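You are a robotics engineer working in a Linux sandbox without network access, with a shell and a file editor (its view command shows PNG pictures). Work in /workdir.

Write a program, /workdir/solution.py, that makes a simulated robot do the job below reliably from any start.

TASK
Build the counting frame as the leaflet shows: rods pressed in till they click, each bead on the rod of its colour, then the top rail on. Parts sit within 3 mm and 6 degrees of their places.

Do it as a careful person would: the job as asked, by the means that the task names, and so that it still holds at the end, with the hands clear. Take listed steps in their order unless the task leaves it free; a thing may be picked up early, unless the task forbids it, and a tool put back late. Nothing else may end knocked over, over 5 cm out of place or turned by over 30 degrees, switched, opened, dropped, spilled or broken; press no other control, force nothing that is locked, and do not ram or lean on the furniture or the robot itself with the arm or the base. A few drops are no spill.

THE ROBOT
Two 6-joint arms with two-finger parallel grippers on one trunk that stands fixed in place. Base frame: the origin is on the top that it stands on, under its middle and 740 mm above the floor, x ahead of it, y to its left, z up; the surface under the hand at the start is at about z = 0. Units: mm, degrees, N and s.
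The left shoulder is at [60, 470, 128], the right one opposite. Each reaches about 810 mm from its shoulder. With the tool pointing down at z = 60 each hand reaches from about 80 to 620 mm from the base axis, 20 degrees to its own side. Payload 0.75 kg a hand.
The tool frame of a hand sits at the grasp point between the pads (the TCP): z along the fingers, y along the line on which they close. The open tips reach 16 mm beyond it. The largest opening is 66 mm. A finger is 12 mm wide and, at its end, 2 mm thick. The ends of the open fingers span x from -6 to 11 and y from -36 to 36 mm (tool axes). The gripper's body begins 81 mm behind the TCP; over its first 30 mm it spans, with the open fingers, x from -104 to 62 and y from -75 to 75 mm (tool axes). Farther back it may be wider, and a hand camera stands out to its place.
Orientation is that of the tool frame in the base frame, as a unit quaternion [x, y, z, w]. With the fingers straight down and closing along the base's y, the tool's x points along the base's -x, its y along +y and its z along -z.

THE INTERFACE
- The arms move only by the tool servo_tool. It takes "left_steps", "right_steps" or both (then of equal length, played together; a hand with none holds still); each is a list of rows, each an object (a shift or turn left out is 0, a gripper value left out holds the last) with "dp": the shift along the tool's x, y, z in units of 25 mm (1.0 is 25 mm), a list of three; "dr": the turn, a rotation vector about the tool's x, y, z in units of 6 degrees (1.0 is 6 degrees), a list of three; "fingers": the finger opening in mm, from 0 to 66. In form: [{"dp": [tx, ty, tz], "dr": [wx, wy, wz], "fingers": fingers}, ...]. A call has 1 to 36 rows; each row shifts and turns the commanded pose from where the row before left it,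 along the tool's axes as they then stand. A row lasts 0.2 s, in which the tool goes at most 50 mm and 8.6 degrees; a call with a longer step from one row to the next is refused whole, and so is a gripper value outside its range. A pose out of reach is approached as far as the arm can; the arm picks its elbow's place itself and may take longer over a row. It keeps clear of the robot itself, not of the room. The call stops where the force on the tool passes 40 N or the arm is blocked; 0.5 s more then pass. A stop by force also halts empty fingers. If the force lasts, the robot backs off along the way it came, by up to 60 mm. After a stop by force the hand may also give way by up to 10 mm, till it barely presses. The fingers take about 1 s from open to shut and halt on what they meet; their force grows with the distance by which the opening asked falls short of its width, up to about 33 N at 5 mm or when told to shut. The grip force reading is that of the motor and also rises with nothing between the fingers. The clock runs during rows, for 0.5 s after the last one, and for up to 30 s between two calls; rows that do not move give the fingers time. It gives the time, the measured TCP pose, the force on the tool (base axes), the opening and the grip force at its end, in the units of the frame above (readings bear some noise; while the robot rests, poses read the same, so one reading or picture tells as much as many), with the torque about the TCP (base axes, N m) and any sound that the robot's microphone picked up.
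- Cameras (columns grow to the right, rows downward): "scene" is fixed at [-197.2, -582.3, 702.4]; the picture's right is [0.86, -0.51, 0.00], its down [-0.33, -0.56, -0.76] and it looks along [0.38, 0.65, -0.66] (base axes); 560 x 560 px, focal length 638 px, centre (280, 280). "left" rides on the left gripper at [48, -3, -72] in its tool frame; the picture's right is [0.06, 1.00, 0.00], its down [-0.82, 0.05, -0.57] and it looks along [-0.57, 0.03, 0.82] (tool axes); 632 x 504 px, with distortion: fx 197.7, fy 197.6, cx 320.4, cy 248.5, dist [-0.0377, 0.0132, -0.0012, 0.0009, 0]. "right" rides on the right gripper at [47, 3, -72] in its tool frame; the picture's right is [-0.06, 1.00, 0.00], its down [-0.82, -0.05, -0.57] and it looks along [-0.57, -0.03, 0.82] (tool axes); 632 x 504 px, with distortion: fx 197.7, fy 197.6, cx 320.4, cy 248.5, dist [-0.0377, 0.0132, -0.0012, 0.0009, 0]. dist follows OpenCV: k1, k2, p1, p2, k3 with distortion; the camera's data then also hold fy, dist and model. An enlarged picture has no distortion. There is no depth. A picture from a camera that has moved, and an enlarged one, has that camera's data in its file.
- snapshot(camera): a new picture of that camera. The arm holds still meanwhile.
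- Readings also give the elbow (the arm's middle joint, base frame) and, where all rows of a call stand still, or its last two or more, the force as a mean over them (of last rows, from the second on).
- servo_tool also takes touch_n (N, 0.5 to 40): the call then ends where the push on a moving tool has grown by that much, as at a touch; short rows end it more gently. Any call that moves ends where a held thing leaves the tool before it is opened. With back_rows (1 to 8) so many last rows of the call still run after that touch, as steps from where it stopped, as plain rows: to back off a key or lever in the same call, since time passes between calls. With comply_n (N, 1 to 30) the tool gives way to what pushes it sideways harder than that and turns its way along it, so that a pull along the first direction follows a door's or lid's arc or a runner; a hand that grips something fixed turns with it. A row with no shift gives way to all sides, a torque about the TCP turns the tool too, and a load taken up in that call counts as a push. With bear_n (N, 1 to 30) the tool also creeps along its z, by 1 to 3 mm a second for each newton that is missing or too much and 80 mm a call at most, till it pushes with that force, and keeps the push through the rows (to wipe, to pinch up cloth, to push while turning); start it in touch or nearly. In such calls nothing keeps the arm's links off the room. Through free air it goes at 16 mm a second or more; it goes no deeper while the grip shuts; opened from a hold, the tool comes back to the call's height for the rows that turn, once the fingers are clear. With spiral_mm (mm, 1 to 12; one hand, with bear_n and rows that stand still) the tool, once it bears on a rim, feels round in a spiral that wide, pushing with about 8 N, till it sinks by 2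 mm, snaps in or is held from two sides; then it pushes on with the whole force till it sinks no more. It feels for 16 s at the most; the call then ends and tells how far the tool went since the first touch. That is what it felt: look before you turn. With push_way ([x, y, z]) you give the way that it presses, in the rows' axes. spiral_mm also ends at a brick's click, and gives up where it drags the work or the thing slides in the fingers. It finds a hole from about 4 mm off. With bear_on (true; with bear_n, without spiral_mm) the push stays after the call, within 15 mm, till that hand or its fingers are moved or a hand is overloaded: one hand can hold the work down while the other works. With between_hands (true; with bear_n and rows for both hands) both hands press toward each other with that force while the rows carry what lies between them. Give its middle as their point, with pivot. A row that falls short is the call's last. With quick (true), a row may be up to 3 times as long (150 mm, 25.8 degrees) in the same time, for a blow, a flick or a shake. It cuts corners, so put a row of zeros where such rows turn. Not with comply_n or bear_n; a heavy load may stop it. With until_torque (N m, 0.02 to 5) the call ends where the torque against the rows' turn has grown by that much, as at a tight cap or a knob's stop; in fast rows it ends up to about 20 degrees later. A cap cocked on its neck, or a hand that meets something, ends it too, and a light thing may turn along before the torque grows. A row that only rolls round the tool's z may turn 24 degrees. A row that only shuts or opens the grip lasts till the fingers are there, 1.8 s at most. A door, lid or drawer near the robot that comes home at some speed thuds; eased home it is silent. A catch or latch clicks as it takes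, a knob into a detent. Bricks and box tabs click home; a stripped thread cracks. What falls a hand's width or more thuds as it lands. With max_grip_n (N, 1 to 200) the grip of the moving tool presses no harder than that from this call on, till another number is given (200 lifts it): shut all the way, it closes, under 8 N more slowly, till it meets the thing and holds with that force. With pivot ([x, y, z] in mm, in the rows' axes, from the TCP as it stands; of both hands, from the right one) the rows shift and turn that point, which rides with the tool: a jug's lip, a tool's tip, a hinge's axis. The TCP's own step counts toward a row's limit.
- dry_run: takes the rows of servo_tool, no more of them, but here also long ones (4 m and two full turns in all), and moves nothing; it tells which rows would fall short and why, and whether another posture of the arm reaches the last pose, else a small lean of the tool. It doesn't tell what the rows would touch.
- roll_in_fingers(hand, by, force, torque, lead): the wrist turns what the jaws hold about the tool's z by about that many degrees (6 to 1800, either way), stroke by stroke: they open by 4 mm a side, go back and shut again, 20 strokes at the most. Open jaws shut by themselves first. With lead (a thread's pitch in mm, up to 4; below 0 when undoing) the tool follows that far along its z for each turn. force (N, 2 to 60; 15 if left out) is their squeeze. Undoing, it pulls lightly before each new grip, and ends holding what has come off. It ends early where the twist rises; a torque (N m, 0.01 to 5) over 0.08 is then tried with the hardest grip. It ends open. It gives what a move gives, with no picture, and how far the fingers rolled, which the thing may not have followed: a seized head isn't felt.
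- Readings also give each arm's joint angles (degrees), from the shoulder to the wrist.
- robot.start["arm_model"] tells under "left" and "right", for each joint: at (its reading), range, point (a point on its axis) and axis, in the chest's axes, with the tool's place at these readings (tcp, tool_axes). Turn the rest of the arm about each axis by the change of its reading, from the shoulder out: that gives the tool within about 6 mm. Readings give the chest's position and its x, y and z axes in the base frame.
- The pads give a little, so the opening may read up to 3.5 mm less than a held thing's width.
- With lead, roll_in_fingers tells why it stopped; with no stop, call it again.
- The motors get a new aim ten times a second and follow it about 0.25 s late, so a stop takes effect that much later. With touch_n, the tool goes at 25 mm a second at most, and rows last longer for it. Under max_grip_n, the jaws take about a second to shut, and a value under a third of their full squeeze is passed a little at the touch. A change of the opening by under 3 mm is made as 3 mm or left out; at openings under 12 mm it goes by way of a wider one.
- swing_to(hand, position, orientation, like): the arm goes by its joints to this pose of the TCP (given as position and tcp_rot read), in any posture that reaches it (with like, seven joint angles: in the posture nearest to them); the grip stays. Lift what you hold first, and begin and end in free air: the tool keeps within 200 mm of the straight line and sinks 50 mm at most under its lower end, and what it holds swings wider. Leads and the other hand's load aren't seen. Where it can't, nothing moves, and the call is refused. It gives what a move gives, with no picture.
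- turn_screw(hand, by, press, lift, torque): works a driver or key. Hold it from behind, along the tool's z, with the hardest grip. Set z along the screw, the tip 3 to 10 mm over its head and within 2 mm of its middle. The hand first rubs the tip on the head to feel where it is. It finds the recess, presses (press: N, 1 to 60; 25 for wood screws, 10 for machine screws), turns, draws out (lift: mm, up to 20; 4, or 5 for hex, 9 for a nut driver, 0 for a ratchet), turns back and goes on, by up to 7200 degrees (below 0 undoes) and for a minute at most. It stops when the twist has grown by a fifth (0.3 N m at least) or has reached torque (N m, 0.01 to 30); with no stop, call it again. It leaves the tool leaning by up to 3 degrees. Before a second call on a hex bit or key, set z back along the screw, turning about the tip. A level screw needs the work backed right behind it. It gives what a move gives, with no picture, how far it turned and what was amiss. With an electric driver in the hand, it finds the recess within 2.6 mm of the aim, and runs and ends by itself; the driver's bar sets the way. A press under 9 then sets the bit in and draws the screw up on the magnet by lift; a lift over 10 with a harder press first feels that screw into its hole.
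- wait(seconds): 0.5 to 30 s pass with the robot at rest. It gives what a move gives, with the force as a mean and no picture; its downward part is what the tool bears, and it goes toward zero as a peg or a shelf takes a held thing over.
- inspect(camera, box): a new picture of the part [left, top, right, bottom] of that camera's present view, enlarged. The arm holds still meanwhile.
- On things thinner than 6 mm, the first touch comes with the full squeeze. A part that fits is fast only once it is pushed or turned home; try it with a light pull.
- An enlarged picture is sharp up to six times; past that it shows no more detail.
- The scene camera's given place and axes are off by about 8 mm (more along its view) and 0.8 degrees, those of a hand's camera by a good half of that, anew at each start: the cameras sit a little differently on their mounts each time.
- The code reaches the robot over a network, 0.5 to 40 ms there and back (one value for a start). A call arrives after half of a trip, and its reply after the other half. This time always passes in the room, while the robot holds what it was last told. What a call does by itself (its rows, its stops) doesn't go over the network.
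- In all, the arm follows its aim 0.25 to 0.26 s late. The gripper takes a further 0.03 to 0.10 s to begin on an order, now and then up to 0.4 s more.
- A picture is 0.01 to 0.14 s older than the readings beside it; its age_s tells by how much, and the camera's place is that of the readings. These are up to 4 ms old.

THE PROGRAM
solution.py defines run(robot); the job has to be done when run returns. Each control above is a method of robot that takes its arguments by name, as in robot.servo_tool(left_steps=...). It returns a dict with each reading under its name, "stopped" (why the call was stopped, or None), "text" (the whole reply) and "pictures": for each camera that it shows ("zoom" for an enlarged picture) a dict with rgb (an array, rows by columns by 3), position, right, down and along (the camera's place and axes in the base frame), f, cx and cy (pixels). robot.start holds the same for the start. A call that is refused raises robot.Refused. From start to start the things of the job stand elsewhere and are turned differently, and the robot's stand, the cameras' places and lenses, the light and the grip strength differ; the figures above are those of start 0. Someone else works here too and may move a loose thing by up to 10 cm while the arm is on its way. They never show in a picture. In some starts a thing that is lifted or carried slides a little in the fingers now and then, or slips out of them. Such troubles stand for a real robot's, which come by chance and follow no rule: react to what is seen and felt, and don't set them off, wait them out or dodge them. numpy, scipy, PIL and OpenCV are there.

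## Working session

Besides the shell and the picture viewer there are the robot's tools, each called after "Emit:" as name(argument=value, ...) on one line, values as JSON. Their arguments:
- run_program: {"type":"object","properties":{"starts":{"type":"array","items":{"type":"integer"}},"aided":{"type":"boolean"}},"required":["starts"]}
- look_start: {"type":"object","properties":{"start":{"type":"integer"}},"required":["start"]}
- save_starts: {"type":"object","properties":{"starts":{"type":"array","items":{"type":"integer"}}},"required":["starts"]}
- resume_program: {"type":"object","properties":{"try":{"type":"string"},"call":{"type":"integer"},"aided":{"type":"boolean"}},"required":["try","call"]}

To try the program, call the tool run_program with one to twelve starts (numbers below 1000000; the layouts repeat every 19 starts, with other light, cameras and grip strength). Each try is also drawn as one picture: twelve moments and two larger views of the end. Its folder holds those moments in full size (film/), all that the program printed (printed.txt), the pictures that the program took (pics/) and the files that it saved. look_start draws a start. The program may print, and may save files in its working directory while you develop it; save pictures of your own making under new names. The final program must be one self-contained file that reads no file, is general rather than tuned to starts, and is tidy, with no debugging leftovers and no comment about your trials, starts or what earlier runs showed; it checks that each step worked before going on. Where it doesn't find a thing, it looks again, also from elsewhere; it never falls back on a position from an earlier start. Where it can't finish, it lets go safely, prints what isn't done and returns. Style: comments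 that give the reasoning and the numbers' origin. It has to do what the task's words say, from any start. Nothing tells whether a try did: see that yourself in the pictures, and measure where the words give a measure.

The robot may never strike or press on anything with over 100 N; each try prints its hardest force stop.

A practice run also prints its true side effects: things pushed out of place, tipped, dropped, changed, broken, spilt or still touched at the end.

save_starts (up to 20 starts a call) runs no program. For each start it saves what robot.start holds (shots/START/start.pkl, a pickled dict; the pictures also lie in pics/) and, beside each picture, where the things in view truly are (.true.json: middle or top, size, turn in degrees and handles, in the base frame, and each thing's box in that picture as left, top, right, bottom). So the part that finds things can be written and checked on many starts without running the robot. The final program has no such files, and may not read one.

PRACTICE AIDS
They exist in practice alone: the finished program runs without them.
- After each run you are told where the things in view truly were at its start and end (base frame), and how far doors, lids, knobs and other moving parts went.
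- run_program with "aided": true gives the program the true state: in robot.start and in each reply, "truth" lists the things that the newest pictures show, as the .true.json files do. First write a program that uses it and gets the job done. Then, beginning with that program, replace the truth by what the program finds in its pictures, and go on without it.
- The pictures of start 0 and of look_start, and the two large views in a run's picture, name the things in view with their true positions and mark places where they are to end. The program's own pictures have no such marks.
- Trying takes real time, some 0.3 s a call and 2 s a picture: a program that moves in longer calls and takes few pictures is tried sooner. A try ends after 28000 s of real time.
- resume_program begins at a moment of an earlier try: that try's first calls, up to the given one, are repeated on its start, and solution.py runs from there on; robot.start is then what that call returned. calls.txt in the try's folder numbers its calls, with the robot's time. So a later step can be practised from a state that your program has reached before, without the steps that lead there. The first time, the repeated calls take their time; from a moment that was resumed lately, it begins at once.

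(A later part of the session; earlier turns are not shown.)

Emit:
run_program(starts=[1], aided=true)

```text
start 1: the program ran to its end; ended at 16 s after 24 calls; force stops 0; side effects: none; picture: runs/002_start1/film.png
truly, at the start (base frame, mm): counting frame base middle [257.0, 55.0, 14.0], turned 99.0 degrees; top rail middle [238.0, 320.0, 7.0], turned 40.0 degrees; bead middle [250.0, -138.0, 12.0], turned -94.0 degrees; bead middle [243.0, -193.0, 12.0], turned -94.0 degrees; bead middle [240.0, -249.0, 12.0], turned -94.0 degrees; bead middle [304.0, -139.0, 12.0], turned -94.0 degrees; bead middle [305.0, -195.0, 12.0], turned -94.0 degrees; bead middle [297.0, -256.0, 12.0], turned -94.0 degrees; bead middle [367.0, -143.0, 12.0], turned -94.0 degrees; bead middle [362.0, -204.0, 12.0], turned -94.0 degrees; bead middle [356.0, -259.0, 12.0], turned -94.0 degrees; rod middle [386.0, 223.0, 69.0], turned -103.0 degrees; rod middle [375.0, 175.0, 69.0], turned -103.0 degrees; rod middle [363.0, 126.0, 69.0], turned -103.0 degrees; rod block middle [375.0, 175.0, 14.0], turned -103.0 degrees; bead tray middle [302.0, -197.0, 6.0], turned -94.0 degrees
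truly, at the end (base frame, mm): counting frame base middle [257.0, 55.0, 14.0], turned 99.0 degrees; top rail middle [238.0, 320.0, 7.0], turned 40.0 degrees; bead middle [250.0, -138.0, 12.0], turned -94.0 degrees; bead middle [243.0, -193.0, 12.0], turned -94.0 degrees; bead middle [240.0, -249.0, 12.0], turned -94.0 degrees; bead middle [304.0, -139.0, 12.0], turned -94.0 degrees; bead middle [305.0, -195.0, 12.0], turned -94.0 degrees; bead middle [297.0, -256.0, 12.0], turned -94.0 degrees; bead middle [367.0, -143.0, 12.0], turned -94.0 degrees; bead middle [362.0, -204.0, 12.0], turned -94.0 degrees; bead middle [356.0, -259.0, 12.0], turned -94.0 degrees; rod middle [386.0, 223.0, 69.0], turned -103.0 degrees; rod middle [375.0, 175.0, 69.0], turned -103.0 degrees; rod middle [363.0, 126.0, 69.0], turned -103.0 degrees; bead tray middle [302.0, -197.0, 6.0], turned -94.0 degrees; rod block middle [375.0, 175.0, 14.0], turned -103.0 degrees
5, 200] err [ 4.1 -2.   0.7] [-0.2 -0.5 -0.1] [-6.0, 14.7, -7.0] None 11.5 []
left want [257, 55, 80] err [-1.5 -2.4  4.9] [-0.5 -0.5 -0.1] [1.9, -2.5, 4.5] None 12.9 []
right want [302, -197, 80] err [-0.3 -4.6  2.8] [-0.5 -0.3 -0.1] [-7.4, -8.3, -1.1] None 16.1 []
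{'stopped': None, 'text': 'every row is in reach', 'every row is in reach': '', 'truth': [{'name': 'counting frame base', 'centre': [257.0, 55.0, 14.0], 'size': [210.0, 76.0, 28.0], 'yaw': 99.0, 'tilt': 0, 'foot_top_z': [0.0, 28.0]}, {'name': 'top rail', 'centre': [238.0, 320.0, 7.0], 'size': [170.0, 26.0, 14.0], 'yaw': 40.0, 'tilt': 0, 'foot_top_z': [0.0, 14.0]}, {'name': 'bead', 'centre': [250.0, -138.0, 12.0], 'size': [34.0, 34.0, 15.0], 'yaw': -94.0, 'tilt': 0, 'foot_top_z': [4.0, 19.0]}, {'name': 'bead', 'centre': [243.0, -193.0, 12.0], 'size': [34.0, 34.0, 15.0], 'yaw': -94.0, 'tilt': 0, 'foot_top_z': [4.0, 19.0]}, {'name': 'bead', 'centre': [240.0, -249.0, 12.0], 'size': [34.0, 34.0, 15.0], 'yaw': -94.0, 'tilt': 0, 'foot_top_z': [4.0, 19.0]}, {'name': 'bead', 'centre': [304.0, -139.0, 12.0], 'size': [34.0, 34.0, 15.0], 'yaw': -94.0, 'tilt': 0, 'foot_top_z': [4.0, 19.0]}, {'name': 'bead', 'centre': [305.0, -195.0, 12.0], 'size': [34.0, 34.0, 15.0], 'yaw': -94.0, 'tilt': 0, 'foot_top_z': [4.0, 19.0]}, {'name': 'bead', 'centre': [297.0, -256.0, 12.0], 'size': [34.0, 34.0, 15.0], 'yaw': -94.0, 'tilt': 0, 'foot_top_z': [4.0, 19.0]}, {'name': 'bead', 'centre': [367.0, -143.0, 12.0], 'size': [34.0, 34.0, 15.0], 'yaw': -94.0, 'tilt': 0, 'foot_top_z': [4.0, 19.0]}, {'name': 'bead', 'centre': [362.0, -204.0, 12.0], 'size': [34.0, 34.0, 15.0], 'yaw': -94.0, 'tilt': 0, 'foot_top_z': [4.0, 19.0]}, {'name': 'bead', 'centre': [356.0, -259.0, 12.0], 'size': [34.0, 34.0, 15.0], 'yaw': -94.0, 'tilt': 0, 'foot_top_z': [4.0, 19.0]}, {'name': 'rod', 'centre': [386.0, 223.0, 69.0], 'size': [10.0, 10.0, 124.0], 'yaw': -103.0, 'tilt': 0, 'foot_top_z': [7.0, 131.0]}, {'name': 'rod', 'centre': [375.0, 175.0, 69.0], 'size': [10.0, 10.0, 124.0], 'yaw': -103.0, 'tilt': 0, 'foot_top_z': [7.0,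 131.0]}, {'name': 'rod', 'centre': [363.0, 126.0, 69.0], 'size': [10.0, 10.0, 124.0], 'yaw': -103.0, 'tilt': 0, 'foot_top_z': [7.0, 131.0]}, {'name': 'bead tray', 'centre': [302.0, -197.0, 6.0], 'size': [190.0, 190.0, 12.0], 'yaw': -94.0, 'tilt': 0, 'foot_top_z': [0.0, 12.0]}, {'name': 'rod block', 'centre': [375.0, 175.0, 14.0], 'size': [160.0, 55.0, 28.0], 'yaw': -103.0, 'tilt': 0, 'foot_top_z': [0.0, 28.0]}], 'pictures': {}}
```

```bash
cd /workdir; ls runs runs/002_start1 runs/002_start1/*/; cut -c1-600 runs/002_start1/printed.txt | head -90; cat runs/002_start1/calls.txt | cut -c1-200
```

```text
runs:
002_start1

runs/002_start1:
calls.txt
film
film.png
pics
printed.txt
solution.py

runs/002_start1/film/:
00_0s.png
01_0s.png
02_6s.png
03_6s.png
04_6s.png
05_6s.png
06_6s.png
07_12s.png
08_12s.png
09_12s.png
10_16s.png
11_16s.png

runs/002_start1/pics/:
000_left.json
000_left.png
000_right.json
000_right.png
000_scene.json
000_scene.png
007_scene.json
007_scene.png
008_zoom.json
008_zoom.png
009_zoom.json
009_zoom.png
010_zoom.json
010_zoom.png
011_zoom.json
011_zoom.png
014_left.json
014_left.png
015_zoom.json
015_zoom.png
020_left.json
020_left.png
021_zoom.json
021_zoom.png
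024_right.json
024_right.png
025_zoom.json
025_zoom.png
left want [300, 400, 300] err [ 0.8 -3.1 -2.3] [-0.7  0.  -0.1] [7.9, -3.3, 5.0] None 2.4 []
t: 2.4
left_position: [300.8, 396.9, 297.7]
left_tcp_rot: [0.001, 1.0, -0.006, 0.0]
left_contact_force: [7.9, -3.3, 5.0]
left_moment: [-0.03, -0.35, 0.03]
left_width: 65.9
left_finger_force: 0.1
left_joint angles: [16.3, -19.0, 0.0, 96.2, 0.7, 102.6, 16.4]
left_elbow: [20.1, 481.9, 431.1]
right_position: [301.8, -186.3, 250.1]
right_tcp_rot: [0.0, 1.0, -0.002, -0.003]
right_contact_force: [-0.9, 0.4, 0.1]
right_moment: [-0.15, 0.01, -0.05]
right_width: 65.9
right_finger_force: 0.0
right_joint angles: [49.5, 3.1, 0.0, 82.0, 0.2, 95.4, 49.5]
right_elbow: [109.1, -413.0, 424.0]
left joints allow a turn about the tool's z of: [190.0, -160.0]
chest position: [-0.1, -0.0, 127.8]
chest axes: [[1.0, 0.0, 0.0], [0.0, 1.0, 0.0], [0.0, 0.0, 1.0]]
right want [250, -400, 300] err [1.7 1.8 1.2] [0.3 0.  0.1] [7.3, 3.6, 5.2] None 4.1 []
[300.4, 398.1, 297.6] [-0.001, 1.0, -0.006, -0.001] 4.8
[300.3, 398.2, 297.5] [-0.001, 1.0, -0.006, -0.002] 5.5
[300.2, 398.2, 297.4] [-0.001, 1.0, -0.006, -0.002] 6.3
taken ['stopped', 'text', 'taken', 'truth', 'pictures']
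1.87 times; it has an f, cx and cy of its own {'position': array([-45.9,  30.9, 952.8]), 'right': array([ 0.0388, -0.9992,  0.    ]), 'down': array([-0.9372, -0.0364, -0.3469]), 'along': array([ 0.3466,  0.0135, -0.9379]), 'f': 1172.5, 'cx': 224.0, 'cy': 522.7, 'age_s': 0.05} (560, 560, 3)
left want [330, 175, 220] err [-4.  10.1  1.3] [ 0.2 -0.1  0.1] [-6.8, 9.2, -5.3] None 9.1 []
2.05 times; it has an f, cx and cy of its own {'position': array([278.6, 182.1, 293. ]), 'right': array([-0.0594,  0.9982,  0.0045]), 'down': array([0.8144, 0.0459, 0.5784]), 'along': array([ 0.5773,  0.038 , -0.8157]), 'f': 405.9, 'cx': 317.4, 'cy': 521.6, 'age_s': 0.045} (504, 632, 3)
left want [257, 55, 200] err [ 4.1 -2.   0.7] [-0.2 -0.5 -0.1] [-6.0, 14.7, -7.0] None 11.5 []
left want [257, 55, 80] err [-1.5 -2.4  4.9] [-0.5 -0.5 -0.1] [1.9, -2.5, 4.5] None 12.9 []
right want [302, -197, 80] err [-0.3 -4.6  2.8] [-0.5 -0.3 -0.1] [-7.4, -8.3, -1.1] None 16.1 []
{'stopped': None, 'text': 'every row is in reach', 'every row is in reach': '', 'truth': [{'name': 'counting frame base', 'centre': [257.0, 55.0, 14.0], 'size': [210.0, 76.0, 28.0], 'yaw': 99.0, 'tilt': 0, 'foot_top_z': [0.0, 28.0]}, {'name': 'top rail', 'centre': [238.0, 320.0, 7.0], 'size': [170.0, 26.0, 14.0], 'yaw': 40.0, 'tilt': 0, 'foot_top_z': [0.0, 14.0]}, {'name': 'bead', 'centre': [250.0, -138.0, 12.0], 'size': [34.0, 34.0, 15.0], 'yaw': -94.0, 'tilt': 0, 'foot_top_z': [4.0, 19.0]}, {'name': 'bead', 'centre': [243.0, -193.0, 12.0], 'size': [34.0, 34.0, 15.0], 'yaw': -94.0, 'tilt': 0,
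1 2.4 s servo_tool
2 4.1 s servo_tool
3 4.8 s servo_tool
4 5.5 s servo_tool
5 6.3 s servo_tool
6 6.3 s snapshot
7 6.3 s inspect
8 6.3 s inspect
9 6.4 s inspect
10 6.4 s inspect
11 7.4 s wait
12 9.1 s servo_tool
13 9.2 s snapshot
14 9.2 s inspect
15 10.2 s wait
16 11.5 s servo_tool
17 12.9 s servo_tool
18 12.9 s snapshot
19 12.9 s inspect
20 13.9 s wait
21 16.1 s servo_tool
22 16.1 s snapshot
23 16.1 s inspect
24 16.1 s dry_run
```

```bash
cd /workdir; cat > mont.py <<'EOF'
import sys,cv2,numpy as np
def mont(files,out,cols=2,scale=1.0):
    ims=[cv2.imread(f) if isinstance(f,str) else f for f in files]
    ims=[cv2.resize(i,None,fx=scale,fy=scale,interpolation=cv2.INTER_AREA if scale<1 else cv2.INTER_CUBIC) for i in ims]
    H=max(i.shape[0] for i in ims);W=max(i.shape[1] for i in ims)
    rows=(len(ims)+cols-1)//cols
    M=np.zeros((rows*H,cols*W,3),np.uint8)
    for k,i in enumerate(ims):
        M[k//cols*H:k//cols*H+i.shape[0],k%cols*W:k%cols*W+i.shape[1]]=i
        if isinstance(files[k],str): cv2.putText(M,files[k].split('/')[-1],(k%cols*W+3,k//cols*H+12),0,0.4,(255,255,255),1)
    cv2.imwrite(out,M)
if __name__=='__main__':
    mont(sys.argv[4:],sys.argv[1],int(sys.argv[2]),float(sys.argv[3]))
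EOF
P=runs/002_start1/pics; python3 mont.py v/a.png 2 1 $P/008_zoom.png $P/009_zoom.png $P/010_zoom.png $P/011_zoom.png;  python3 mont.py v/b.png 2 1 $P/014_left.png $P/015_zoom.png $P/020_left.png $P/021_zoom.png $P/024_right.png $P/025_zoom.png
```

```text
(no output)
```

View /workdir/v/a.png

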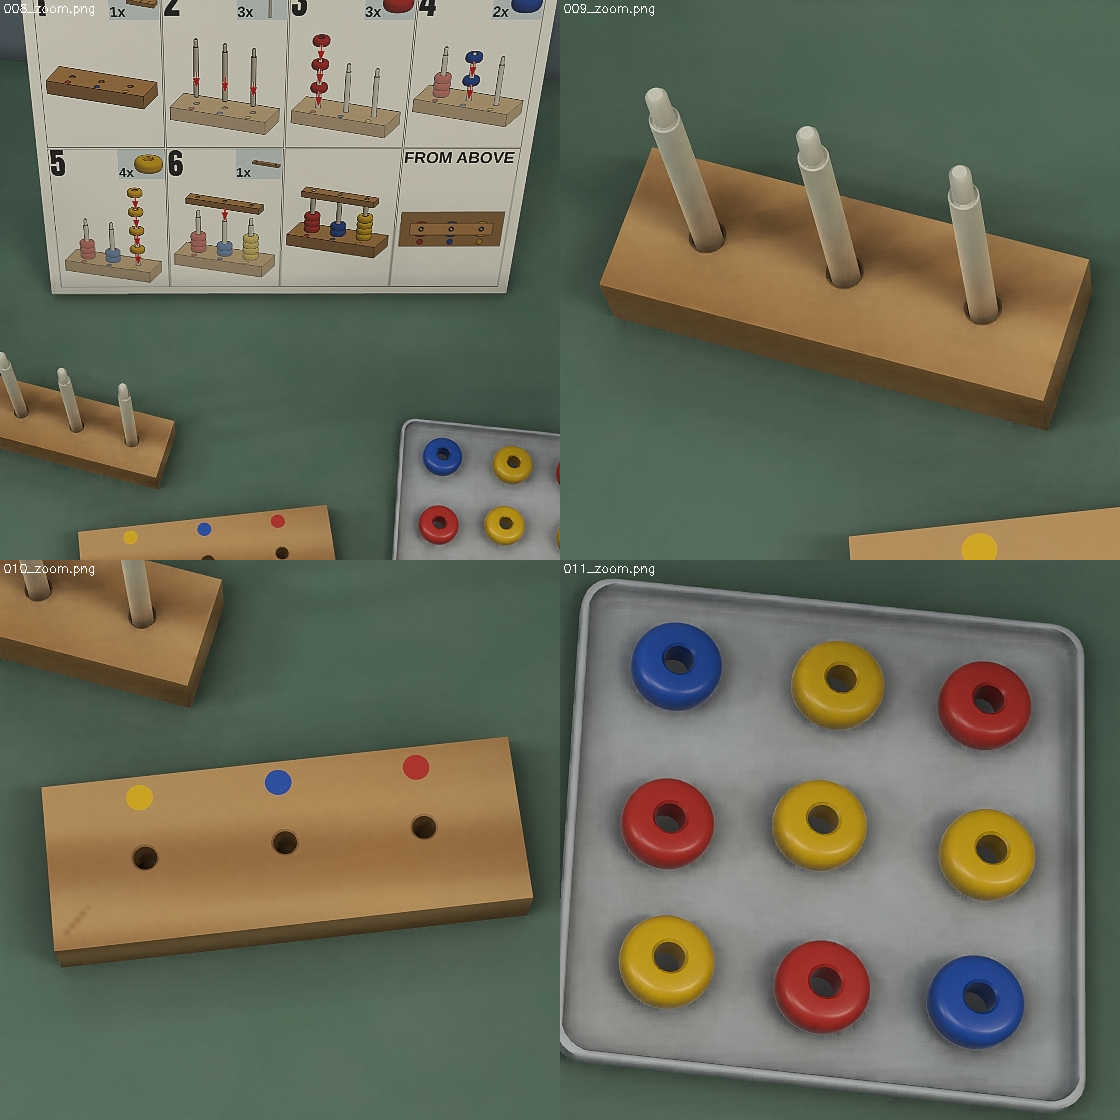

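View /workdir/v/b.png

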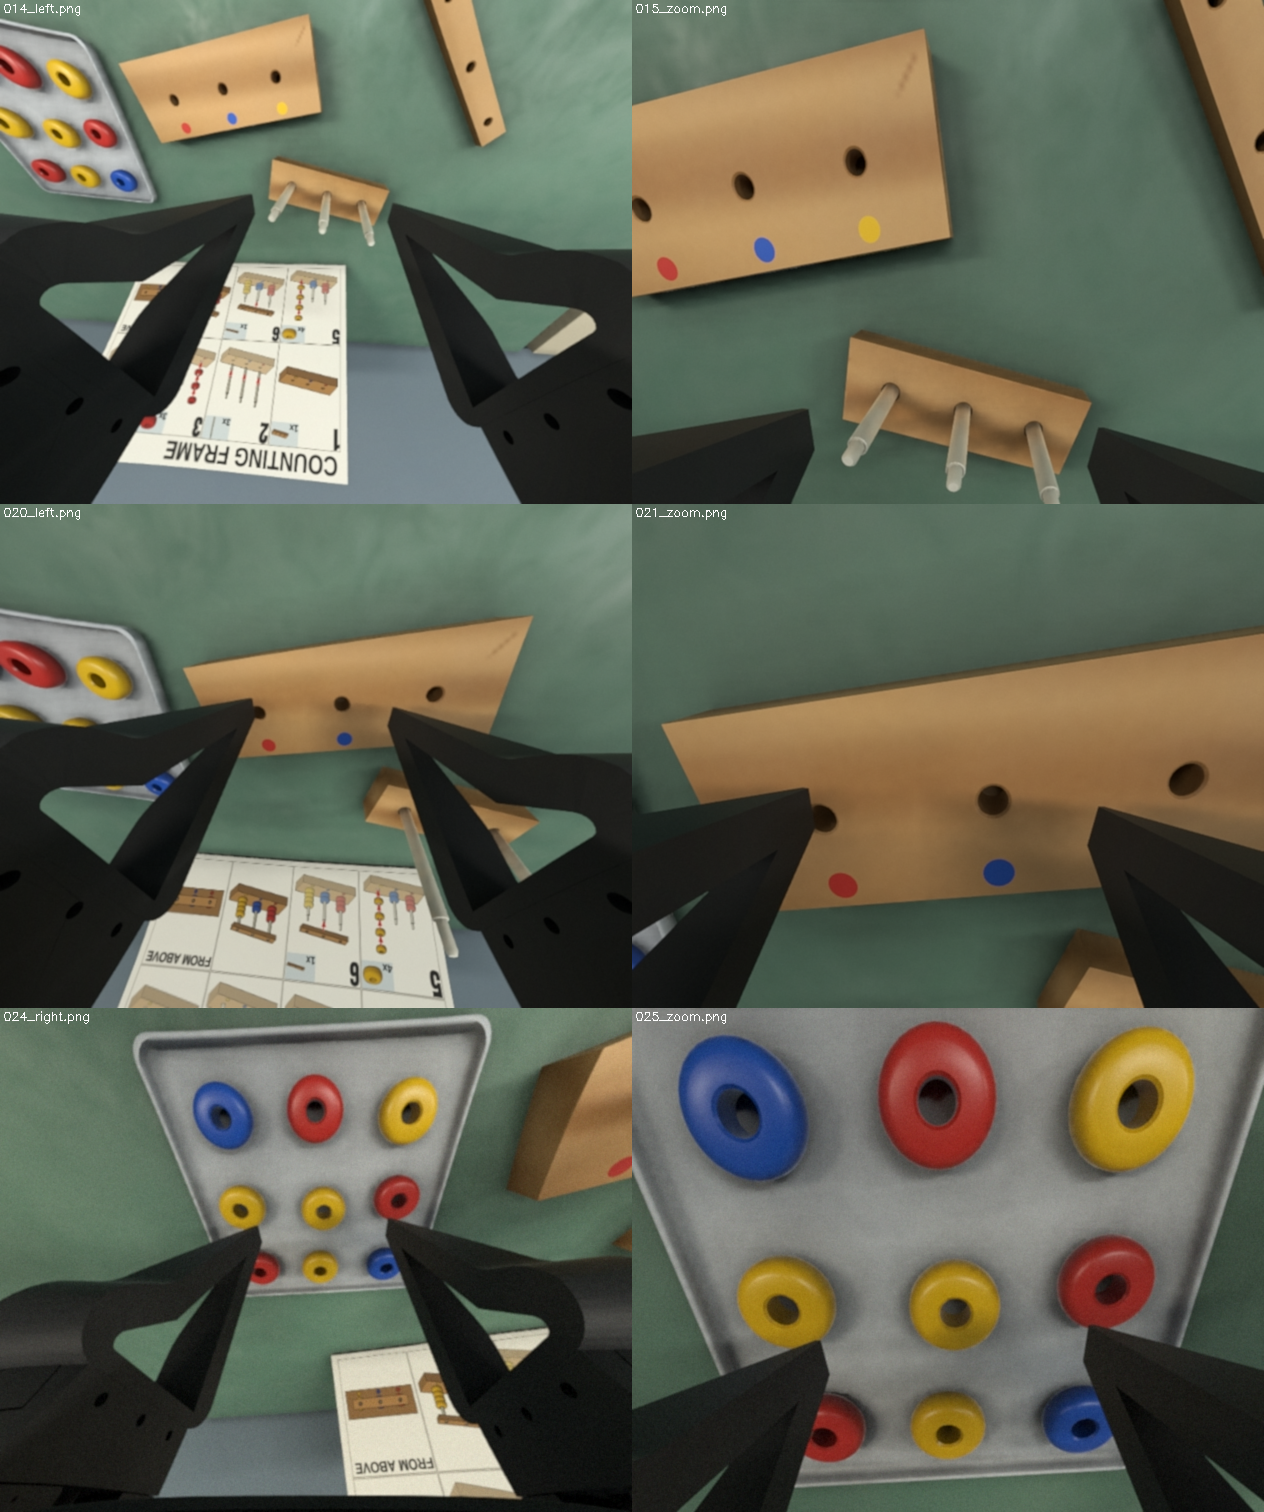

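```bash
cd /workdir; mkdir -p dev; cat > dev/e1.py <<'EOF'
import numpy as np, cv2, pickle
from scipy.spatial.transform import Rotation as Rot

def pose(r,h):
    return np.array(r[h+'_position'],float), Rot.from_quat(r[h+'_tcp_rot']).as_matrix()
DOWN=np.diag([-1.,1,-1])
def down(yaw,pitch=0,roll=0): return Rot.from_euler('z',yaw,degrees=True).as_matrix()@DOWN@Rot.from_euler('yx',[pitch,roll],degrees=True).as_matrix()
def rows(p0,R0,p1,R1,step=30,astep=8,f=None):
    rv=Rot.from_matrix(R0.T@R1).as_rotvec()
    n=int(max(1,np.ceil(np.linalg.norm(p1-p0)/step),np.ceil(np.degrees(np.linalg.norm(rv))/astep)))
    out=[];R=R0
    for i in range(n):
        d={'dp':(R.T@(p1-p0)/n/25).tolist(),'dr':(np.degrees(rv)/n/6).tolist()}
        if f is not None: d['fingers']=f
        out.append(d); R=R@Rot.from_rotvec(rv/n).as_matrix()
    return out
def run(robot):
    r=robot.start
    cmd={h:pose(r,h) for h in ('left','right')}
    log=[]
    def go(h,p,R,pic=True,hold=2,**k):
        nonlocal r
        p=np.array(p,float)
        r=robot.servo_tool(**{h+'_steps':rows(*cmd[h],p,R,**k)+[{}]*hold})
        cmd[h]=(p,R)
        p1,R1=pose(r,h)
        print(h,'want',p,'err',(p1-p).round(1),np.degrees(Rot.from_matrix(R1@R.T).as_rotvec()).round(1),r[h+'_contact_force'],r['stopped'],r['t'])
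        e={'h':h,'cmd':(p,R),'r':{k:v for k,v in r.items() if k not in('pictures',)}}
        if pic:
            e['pic']=robot.snapshot(camera=h)['pictures'][h]
        log.append(e)
    T={t['name']:t for t in r['truth']}
    c=np.array(T['counting frame base']['centre'])*[1,1,0]
    go('right',[250,-400,300],down(0),pic=False)
    rng=np.random.default_rng(0)
    for h in ('left','right'):
        y0=0
        go(h,c+[20,0,220],down(y0))
        for d in ([0,0,-20],[0,0,20],[10,0,0],[-10,0,0],[0,10,0],[0,-10,0]):
            go(h,cmd[h][0]+d,down(y0))
        for i in range(12): go(h,cmd[h][0]+[0,1.5,0],down(y0),hold=0)
        for i in range(8): go(h,cmd[h][0]+[1.5,0,0],down(y0),hold=0)
        for i in range(8): go(h,cmd[h][0]+[0,0,-1.5],down(y0),hold=0)
        for i in range(22):
            yaw=rng.uniform(-100,100)+(-50 if h=='left' else 50)
            R=down(yaw,rng.uniform(-15,15),rng.uniform(-10,10))
            p=c+[rng.uniform(-50,10),rng.uniform(-50,30),rng.uniform(175,230)]-R[:,0]*40
            go(h,p,R)
        go(h,cmd[h][0]*[1,1,0]+[0,0,280],down(0),pic=False)
        go(h,[250,400 if h=='left' else -400,300],down(0),pic=False)
    pickle.dump({'start':robot.start,'log':log},open('log.pkl','wb'))
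EOF
cp dev/e1.py solution.py
```

```text
(no output)
```

Emit:
run_program(starts=[6,18], aided=true)

```text
start 6: the program ran to its end; ended at 184 s after 233 calls; force stops 0; side effects: none; picture: runs/003_start6/film.png
truly, at the start (base frame, mm): counting frame base middle [251.0, 26.0, 14.0], turned 22.0 degrees; top rail middle [71.0, 305.0, 7.0], turned -144.0 degrees; bead middle [212.0, -119.0, 12.0], turned -97.0 degrees; bead middle [202.0, -175.0, 12.0], turned -97.0 degrees; bead middle [196.0, -230.0, 12.0], turned -97.0 degrees; bead middle [265.0, -123.0, 12.0], turned -97.0 degrees; bead middle [264.0, -179.0, 12.0], turned -97.0 degrees; bead middle [252.0, -240.0, 12.0], turned -97.0 degrees; bead middle [328.0, -131.0, 12.0], turned -97.0 degrees; bead middle [320.0, -191.0, 12.0], turned -97.0 degrees; bead middle [312.0, -245.0, 12.0], turned -97.0 degrees; rod middle [294.0, 376.0, 69.0], turned -86.0 degrees; rod middle [298.0, 326.0, 69.0], turned -86.0 degrees; rod middle [302.0, 276.0, 69.0], turned -86.0 degrees; bead tray middle [261.0, -181.0, 6.0], turned -97.0 degrees; leaflet middle [501.0, -7.0, 133.0], turned -89.0 degrees
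truly, at the end (base frame, mm): counting frame base middle [251.0, 26.0, 14.0], turned 22.0 degrees; top rail middle [71.0, 305.0, 7.0], turned -144.0 degrees; bead middle [212.0, -119.0, 12.0], turned -97.0 degrees; bead middle [202.0, -175.0, 12.0], turned -97.0 degrees; bead middle [196.0, -230.0, 12.0], turned -97.0 degrees; bead middle [265.0, -123.0, 12.0], turned -97.0 degrees; bead middle [264.0, -179.0, 12.0], turned -97.0 degrees; bead middle [252.0, -240.0, 12.0], turned -97.0 degrees; bead middle [328.0, -131.0, 12.0], turned -97.0 degrees; bead middle [320.0, -191.0, 12.0], turned -97.0 degrees; bead middle [312.0, -245.0, 12.0], turned -97.0 degrees; rod middle [294.0, 376.0, 69.0], turned -86.0 degrees; rod middle [298.0, 326.0, 69.0], turned -86.0 degrees; rod middle [302.0, 276.0, 69.0], turned -86.0 degrees; rod block middle [298.0, 326.0, 14.0], turned -86.0 degrees; leaflet middle [501.0, -7.0, 133.0], turned -89.0 degrees
rr [  9.  -98.    8.2] [-15.7 -17.2 122.4] [-2.1, -10.7, -4.9] None 141.2
right want [246.28617556  25.65031743 212.6414929 ] err [-62.8 -91.9   2. ] [   8.5  -28.7 -143.7] [-2.1, -13.3, -6.8] None 142.0
right want [237.02676727  33.52083509 184.82527661] err [ -34.5 -108.7    8.7] [   8.4  -28.3 -144.4] [-1.2, -11.4, -2.7] None 145.1
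right want [235.60469061  82.2024315  209.65243033] err [ -14.5 -186.3   24.1] [   8.7  -28.4 -143.7] [-4.3, -12.9, -6.2] None 146.4
right want [220.66861869  67.09386198 189.42685103] err [  12.3 -154.4    8.1] [   6.9  -30.6 -143.4] [4.8, 16.1, 3.0] None 147.9
right want [269.93286965  10.38387743 195.40673283] err [-90.8 -84.2  -9.2] [   4.3  -35.1 -120.7] [2.0, 15.6, 3.3] None 150.5
right want [256.70475553   9.22667189 225.91809655] err [-80.3 -69.3 -10.3] [  12.6  -27.4 -127.2] [-3.1, -20.0, -7.6] None 152.0
right want [179.19475911  52.24749243 183.85309392] err [ 90.6 -87.6  -5.3] [  10.6  -29.4 -126.3] [2.7, 9.1, 0.5] None 155.3
right want [222.18913964  52.21255239 213.81291368] err [  13.4 -110.1   -7.6] [  10.9  -29.2 -126.3] [6.6, 18.1, 3.3] None 158.5
right want [283.11322237 -27.35811932 199.04580739] err [-87.2 -34.6 -10. ] [ -8.3 -16.5 -83.4] [4.5, 18.9, 3.4] None 160.0
right want [224.11518948  82.05901312 182.58127857] err [ 62.  -86.7  -2.2] [   0.8  -16.5 -101.8] [-1.3, -6.8, -4.5] None 163.7
right want [271.53383424  -5.86385131 192.84436966] err [  8.7   0.4 -21.2] [-12.2   4.4  35. ] [-1.5, -16.1, -14.2] None 164.9
right want [231.98836336  56.27451198 222.22697923] err [-24.9 -35.3 -16.2] [-13.3   5.8  33.6] [-0.8, -4.4, 0.3] None 168.8
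right want [283.67346148  -5.59688549 227.73839736] err [-64.2  27.5 -19.8] [ -7.1   0.5 131.1] [-0.1, -1.4, -1.1] None 170.1
right want [267.4134479   31.09706574 198.60688255] err [-62.  -51.5 -35. ] [ -7.7   5.4 131.1] [4.0, 20.7, 3.8] None 171.9
right want [255.9105112   45.33483723 184.40707677] err [-55.2 -85.2 -30.1] [ -8.    4.8 131.1] [2.3, 16.2, 1.5] None 175.2
right want [192.49603682  66.67070578 173.90690643] err [  22.5 -141.9  -19.1] [-1.240e+01  1.000e-01  1.011e+02] [4.1, 15.1, 1.3] None 176.9
right want [219.80399544  79.27497096 181.39300625] err [ -22.4 -133.1  -13.7] [-11.6  -1.6 101.5] [-2.0, -12.4, -3.4] None 179.5
right want [219.80399544  79.27497096 280.        ] err [ -38.9 -122.9  -15.4] [-12.   -1.6 101.7] [-4.7, -16.9, -8.3] None 182.8
right want [ 250. -400.  300.] err [  9.7 384.7 -24.7] [-11.6  -2.9 101.8] [-1.6, -8.2, -6.9] None 183.9

start 18: the program ran to its end; ended at 184 s after 233 calls; force stops 0; side effects: none; picture: runs/003_start18/film.png
truly, at the start (base frame, mm): counting frame base middle [269.0, 71.0, 14.0], turned -63.0 degrees; top rail middle [106.0, 89.0, 7.0], turned -115.0 degrees; bead middle [152.0, -134.0, 12.0], turned -84.0 degrees; bead middle [154.0, -190.0, 12.0], turned -84.0 degrees; bead middle [160.0, -245.0, 12.0], turned -84.0 degrees; bead middle [205.0, -126.0, 12.0], turned -84.0 degrees; bead middle [216.0, -181.0, 12.0], turned -84.0 degrees; bead middle [217.0, -243.0, 12.0], turned -84.0 degrees; bead middle [268.0, -120.0, 12.0], turned -84.0 degrees; bead middle [273.0, -181.0, 12.0], turned -84.0 degrees; bead middle [277.0, -235.0, 12.0], turned -84.0 degrees; rod middle [334.0, 353.0, 69.0], turned -58.0 degrees; rod middle [361.0, 311.0, 69.0], turned -58.0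 degrees; rod middle [388.0, 269.0, 69.0], turned -58.0 degrees; bead tray middle [213.0, -184.0, 6.0], turned -84.0 degrees; leaflet middle [554.0, -6.0, 133.0], turned -94.0 degrees
truly, at the end (base frame, mm): counting frame base middle [269.0, 71.0, 14.0], turned -63.0 degrees; top rail middle [106.0, 89.0, 7.0], turned -115.0 degrees; bead middle [152.0, -134.0, 12.0], turned -84.0 degrees; bead middle [154.0, -190.0, 12.0], turned -84.0 degrees; bead middle [160.0, -245.0, 12.0], turned -84.0 degrees; bead middle [205.0, -126.0, 12.0], turned -84.0 degrees; bead middle [216.0, -181.0, 12.0], turned -84.0 degrees; bead middle [217.0, -243.0, 12.0], turned -84.0 degrees; bead middle [268.0, -120.0, 12.0], turned -84.0 degrees; bead middle [273.0, -181.0, 12.0], turned -84.0 degrees; bead middle [277.0, -235.0, 12.0], turned -84.0 degrees; rod middle [334.0, 353.0, 69.0], turned -58.0 degrees; rod middle [361.0, 311.0, 69.0], turned -58.0 degrees; rod middle [388.0, 269.0, 69.0], turned -58.0 degrees; bead tray middle [213.0, -184.0, 6.0], turned -84.0 degrees; leaflet middle [554.0, -6.0, 133.0], turned -94.0 degrees
 -2.1 -152.6   17.7] [-16.3 -15.7 120.9] [-2.7, -13.2, -7.0] None 142.1
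right want [264.28617556  70.65031743 212.6414929 ] err [ -74.  -146.6   11.4] [   7.8  -30.4 -145. ] [-2.8, -6.7, -1.8] None 142.8
right want [255.02676727  78.52083509 184.82527661] err [ -46.  -163.9   18.3] [   7.8  -29.6 -145.7] [-0.2, -5.7, 0.1] None 145.9
right want [253.60469061 127.2024315  209.65243033] err [ -25.7 -241.9   32.3] [   7.8  -29.9 -145.1] [-5.3, -12.9, -6.9] None 147.3
right want [238.66861869 112.09386198 189.42685103] err [  -0.4 -210.8   19.9] [   6.1  -31.5 -144.7] [4.3, 15.9, 3.9] None 148.8
right want [287.93286965  55.38387743 195.40673283] err [-100.8 -139.6    2.1] [   3.7  -36.2 -122.4] [2.8, 13.3, 3.1] None 151.3
right want [274.70475553  54.22667189 225.91809655] err [ -91.4 -124.4   -2.1] [  12.9  -28.1 -129.6] [-2.9, -18.4, -7.9] None 152.6
right want [197.19475911  97.24749243 183.85309392] err [  80.  -146.3    6.6] [  11.5  -29.9 -129.1] [3.4, 10.1, 1.9] None 156.0
right want [240.18913964  97.21255239 213.81291368] err [   1.7 -167.9    4.5] [  11.8  -29.3 -129. ] [5.9, 15.5, 3.2] None 159.1
right want [301.11322237  17.64188068 199.04580739] err [-96.3 -89.3   2.1] [ -7.4 -16.4 -85.2] [4.3, 17.3, 3.6] None 160.6
right want [242.11518948 127.05901312 182.58127857] err [  56.1 -146.1   11.3] [ -1.4 -16.1 -99.3] [-3.8, -10.8, -1.9] None 164.6
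right want [289.53383424  39.13614869 192.84436966] err [  2.5 -62.1 -12.5] [-15.    9.1  40.6] [4.7, 12.3, 1.1] None 165.7
right want [249.98836336 101.27451198 222.22697923] err [-28.4 -97.1  -2.8] [-14.    7.9  40.3] [-3.6, -10.9, -3.4] None 169.7
right want [301.67346148  39.40311451 227.73839736] err [-75.  -37.1  -9.5] [ -4.3   4.5 146.2] [-4.0, -10.1, -2.6] None 170.6
right want [285.4134479   76.09706574 198.60688255] err [ -63.  -114.9  -19.6] [ -4.4   6.7 145.4] [4.2, 17.5, 4.2] None 172.3
right want [273.9105112   90.33483723 184.40707677] err [ -50.3 -147.7  -15.6] [ -4.8   6.3 145.4] [3.2, 14.6, 2.2] None 175.7
right want [210.49603682 111.67070578 173.90690643] err [  23.8 -185.8   -5.6] [-12.4  -0.7  98.6] [3.7, 14.0, 2.8] None 177.0
right want [237.80399544 124.27497096 181.39300625] err [ -21.8 -177.1   -2. ] [-11.6  -2.2  98.8] [-2.6, -12.6, -5.3] None 179.5
right want [237.80399544 124.27497096 280.        ] err [ -37.1 -166.7   -3.1] [-11.7  -2.3  98.8] [-4.1, -17.0, -11.3] None 182.9
right want [ 250. -400.  300.] err [ 13.1 371.2 -12. ] [-11.3  -2.2  98.7] [-2.0, -5.2, -1.1] None 184.0
```

```bash
cd /workdir; cut -c1-170 runs/003_start6/printed.txt | head -62;  cut -c1-170 runs/003_start6/printed.txt | sed -n 96,101p; ls runs/003_start6
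```

```text
right want [ 250. -400.  300.] err [-0.6  1.9 -0.7] [ 0.1  0.1 -0.1] [6.8, 5.7, 4.6] None 2.8
left want [271.  26. 220.] err [1.3 0.4 5.9] [-0.3 -0.3  0.1] [3.4, -5.1, 5.9] None 4.5
left want [271.  26. 200.] err [ 1.7 -0.5 -4.5] [0.6 0.1 0.1] [5.9, -12.4, 5.6] None 5.6
left want [271.  26. 220.] err [ 0.7  1.  -3.4] [0.3 0.  0.1] [-1.9, 4.7, -4.4] None 6.7
left want [281.  26. 220.] err [-2.1  0.6  4.8] [-0.5 -0.3  0.2] [-9.5, 17.8, -8.6] None 7.8
left want [271.  26. 220.] err [ 2.1 -0.5 -1.7] [0.5 0.  0.1] [5.6, -10.9, 6.3] None 9.0
left want [271.  36. 220.] err [ -0.7  -3.4 -12.7] [1.4 0.5 0.2] [9.5, -20.2, 7.8] None 10.1
left want [271.  26. 220.] err [0.6 1.6 4.6] [-0.5 -0.5  0.1] [-8.0, 18.1, -8.0] None 11.2
left want [271.   27.5 220. ] err [0.5 0.  4.6] [-0.5 -0.5  0.1] [2.3, -4.0, 5.8] None 12.0
left want [271.  29. 220.] err [-0.2 -0.1  1.8] [-0.1 -0.2  0.1] [3.7, -7.2, 6.5] None 12.7
left want [271.   30.5 220. ] err [-0.5 -0.8 -1.6] [0.3 0.  0.1] [4.1, -10.4, 7.1] None 13.4
left want [271.  32. 220.] err [-1.  -1.6 -4.9] [0.7 0.1 0.1] [5.7, -13.8, 6.4] None 14.2
left want [271.   33.5 220. ] err [-1.  -2.6 -7.4] [0.9 0.3 0.1] [6.6, -15.7, 6.3] None 14.9
left want [271.  35. 220.] err [ -1.3  -2.8 -10.9] [1.4 0.5 0.1] [8.0, -19.2, 7.0] None 15.6
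left want [271.   36.5 220. ] err [ -1.1  -3.5 -12.4] [1.4 0.5 0.1] [9.2, -20.6, 6.4] None 16.3
left want [271.  38. 220.] err [ -0.9  -4.3 -12.3] [1.4 0.5 0.1] [9.7, -20.0, 6.3] None 17.1
left want [271.   39.5 220. ] err [ -1.1  -3.9 -12.2] [1.4 0.5 0.1] [10.0, -20.0, 5.8] None 17.8
left want [271.  41. 220.] err [ -1.1  -4.2 -12.1] [1.4 0.5 0.1] [8.5, -19.2, 6.8] None 18.5
left want [271.   42.5 220. ] err [ -1.5  -3.1 -11.5] [1.4 0.5 0.2] [8.7, -20.2, 7.4] None 19.2
left want [271.  44. 220.] err [ -1.5  -3.3 -11.6] [1.4 0.5 0.2] [8.6, -19.1, 6.6] None 19.9
left want [272.5  44.  220. ] err [ -1.4  -2.4 -11.6] [1.4 0.5 0.2] [8.2, -18.8, 6.5] None 20.7
left want [274.  44. 220.] err [ -1.8  -2.1 -11.4] [1.3 0.5 0.2] [0.7, -4.3, -2.2] None 21.4
left want [275.5  44.  220. ] err [ -1.9  -1.2 -11.2] [1.3 0.5 0.2] [0.1, -0.8, -3.7] None 22.1
left want [277.  44. 220.] err [ -2.5  -0.9 -10.6] [1.1 0.3 0.2] [-2.5, 2.2, -6.8] None 22.9
left want [278.5  44.  220. ] err [-1.7 -0.7 -9.1] [0.9 0.3 0.2] [-4.0, 4.2, -7.2] None 23.6
left want [280.  44. 220.] err [-1.2 -0.7 -6. ] [0.6 0.1 0.2] [-4.3, 6.4, -7.2] None 24.3
left want [281.5  44.  220. ] err [-1.8 -0.8 -3.8] [0.3 0.  0.2] [-5.9, 9.2, -7.4] None 25.0
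left want [283.  44. 220.] err [-1.5 -0.3 -3.1] [ 0.3 -0.1  0.2] [-5.4, 9.4, -7.0] None 25.8
left want [283.   44.  218.5] err [-1.4 -0.3 -1.4] [ 0.2 -0.1  0.2] [-2.5, 3.3, -2.8] None 26.5
left want [283.  44. 217.] err [-1.2 -0.6  0. ] [ 0.2 -0.1  0.2] [3.4, -7.6, 6.3] None 27.2
left want [283.   44.  215.5] err [-0.7 -1.  -0.2] [ 0.1 -0.1  0.2] [3.5, -9.6, 7.4] None 27.9
left want [283.  44. 214.] err [-0.6 -1.2 -0.1] [ 0.1 -0.1  0.2] [4.1, -9.5, 6.0] None 28.7
left want [283.   44.  212.5] err [-0.7 -0.6 -1.7] [0.3 0.  0.2] [5.0, -9.9, 5.7] None 29.4
left want [283.  44. 211.] err [-0.8 -1.1 -0.9] [ 0.2 -0.1  0.2] [4.9, -9.4, 6.5] None 30.1
left want [283.   44.  209.5] err [-0.8 -0.9 -1.8] [0.3 0.  0.2] [5.3, -10.0, 6.1] None 30.9
left want [283.  44. 208.] err [-0.6 -0.6 -2.5] [0.3 0.  0.2] [5.8, -11.0, 5.4] None 31.6
left want [238.35506703  25.08801029 229.94985265] err [-0.1  2.   4.2] [-0.6 -0.4  0.2] [-5.3, 17.4, -8.4] None 33.3
left want [291.91118813  22.15030975 170.35616771] err [-0.8 -0.1  4.6] [-0.3 -0.8 -0. ] [-6.8, 12.8, -4.3] None 34.8
left want [247.37286873  59.98800506 214.42105618] err [ 0.9 -3.  -9.4] [ 1.2  0.  -0. ] [5.9, -16.2, 4.0] None 37.1
left want [208.15147442 -10.31699022 212.19232374] err [1.4 2.4 4. ] [-0.2 -0.7  0.2] [-3.4, 12.8, -3.7] None 41.1
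left want [295.63900924  13.14013235 213.1734272 ] err [-1.1 -0.2  0.3] [ 0.2 -0.4 -0.2] [4.1, -8.4, 5.3] None 43.8
left want [283.24048465   9.2257135  194.36957967] err [0.4 1.4 3.7] [-0.7 -0.5  0. ] [-8.4, 21.9, -7.7] None 45.3
left want [245.15824807 -10.23083764 184.69463109] err [-0.4  0.7  4.3] [-0.3 -0.8  0.2] [-10.8, 20.7, -6.8] None 47.5
left want [288.46316861 -26.54794447 212.66357223] err [-5.4  3.9  1.5] [ 0.   2.1 -3. ] [-2.9, 6.2, -0.6] None 48.8
left want [187.89052799  17.87442223 171.32430971] err [ -3.8   7.3 -10.8] [ 1.9  2.6 -2.2] [5.2, -18.0, 3.4] None 52.3
left want [253.59966211 -44.58360462 185.14374304] err [-9.6  8.6  0.8] [ 0.6  2.1 -3.1] [-7.5, 15.4, -4.4] None 54.6
left want [249.08244321 -37.32482633 218.18380138] err [-6.4  7.2 -1.8] [ 0.1  2.  -2.8] [-3.9, 17.0, -8.5] None 56.0
left want [194.35762465 -10.38227177 216.82655478] err [-4.9  8.2  2.5] [ 0.1  1.8 -2.7] [-4.9, 23.0, -10.2] None 58.1
left want [244.80860146  -8.68085802 220.29903367] err [-42.8   7.4  -0.2] [ -0.6  -0.4 -37.6] [-4.3, 13.7, -5.0] None 59.2
left want [261.52690068  43.99548286 219.05158127] err [-14.5 -16.9 -16.1] [  0.5   1.2 -37.5] [8.1, -17.8, 4.8] None 62.8
left want [272.05905419 -51.50757555 210.21044666] err [-59.2  23.6   2.4] [-2.8 -2.  -6.9] [-3.8, 13.0, -4.3] None 65.5
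left want [283.46697059  78.35358288 218.08296965] err [-43.1  18.6 -14.3] [-1.3 -1.3 -7.9] [5.8, -10.0, 0.7] None 69.0
left want [229.65847193 -18.43297652 178.07314305] err [-54.8  27.5  -0.1] [-2.7 -2.3 -6.9] [1.8, -5.7, 4.2] None 74.0
left want [271.58920896  19.15386226 217.43738288] err [-50.7  20.4 -16.1] [-0.9 -1.3 -7.9] [8.7, -19.2, 5.8] None 78.3
left want [171.33802519   9.1891072  171.03622336] err [-48.6  33.1 -17.1] [-0.8 -2.  -7.2] [1.0, -12.2, -0.2] None 83.2
left want [244.9497592   44.37552416 178.40372639] err [-48.1  21.8 -14.7] [-1.  -1.6 -7.9] [4.5, -15.0, 2.2] None 88.0
left want [241.12558085 -42.75058805 189.73238861] err [-57.7  28.4  -0.6] [-2.6 -2.3 -7.1] [-4.4, 17.3, -6.2] None 91.1
left want [253.72256847  40.58312364 211.14759513] err [-49.3  19.7 -17. ] [-1.3 -1.6 -8. ] [3.1, -12.5, -0.1] None 94.8
left want [253.72256847  40.58312364 280.        ] err [-50.2  24.3 -18.7] [-0.8 -1.7 -7.2] [-0.2, -1.8, -6.8] None 96.6
left want [250. 400. 300.] err [ -2.7  27.2 -22.3] [-3.2 -1.7 -7.1] [7.9, -3.2, 4.5] None 99.9
right want [271.  26. 220.] err [ -1.1 -11.2   8.1] [ 0.6 -0.6  0. ] [-4.2, -10.9, -3.8] None 103.5
right want [271.  26. 200.] err [  0.2  -8.3 -13.8] [-1.7  0.5  0.1] [10.7, 24.4, 7.7] None 104.6
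right want [210.74778457  78.49862399 208.19491395] err [ 37.2 -44.7  -9.1] [ -0.4  -3.5 -64. ] [1.2, 2.4, -0.8] None 132.3
right want [205.23692345  68.49387358 185.73364032] err [ 31.4 -35.6 -21.3] [ -2.1  -4.1 -63.8] [5.9, 16.4, 1.9] None 134.2
right want [283.05253211  30.69204195 212.22699384] err [-47.8 -82.  -11.4] [ -1.7  -3.5 -63. ] [6.2, 14.3, 4.0] None 138.0
right want [266.54297776 -32.02481737 216.43948524] err [-83.1 -34.6  -2. ] [  1.9  -0.8 -49.3] [-1.8, -13.7, -5.7] None 140.5
right want [174.41177049  31.58669596 206.34098297] err [  9.  -98.    8.2] [-15.7 -17.2 122.4] [-2.1, -10.7, -4.9] None 141.2
right want [246.28617556  25.65031743 212.6414929 ] err [-62.8 -91.9   2. ] [   8.5  -28.7 -143.7] [-2.1, -13.3, -6.8] None 142.0
calls.txt
film
film.png
log.pkl
pics
printed.txt
solution.py
```

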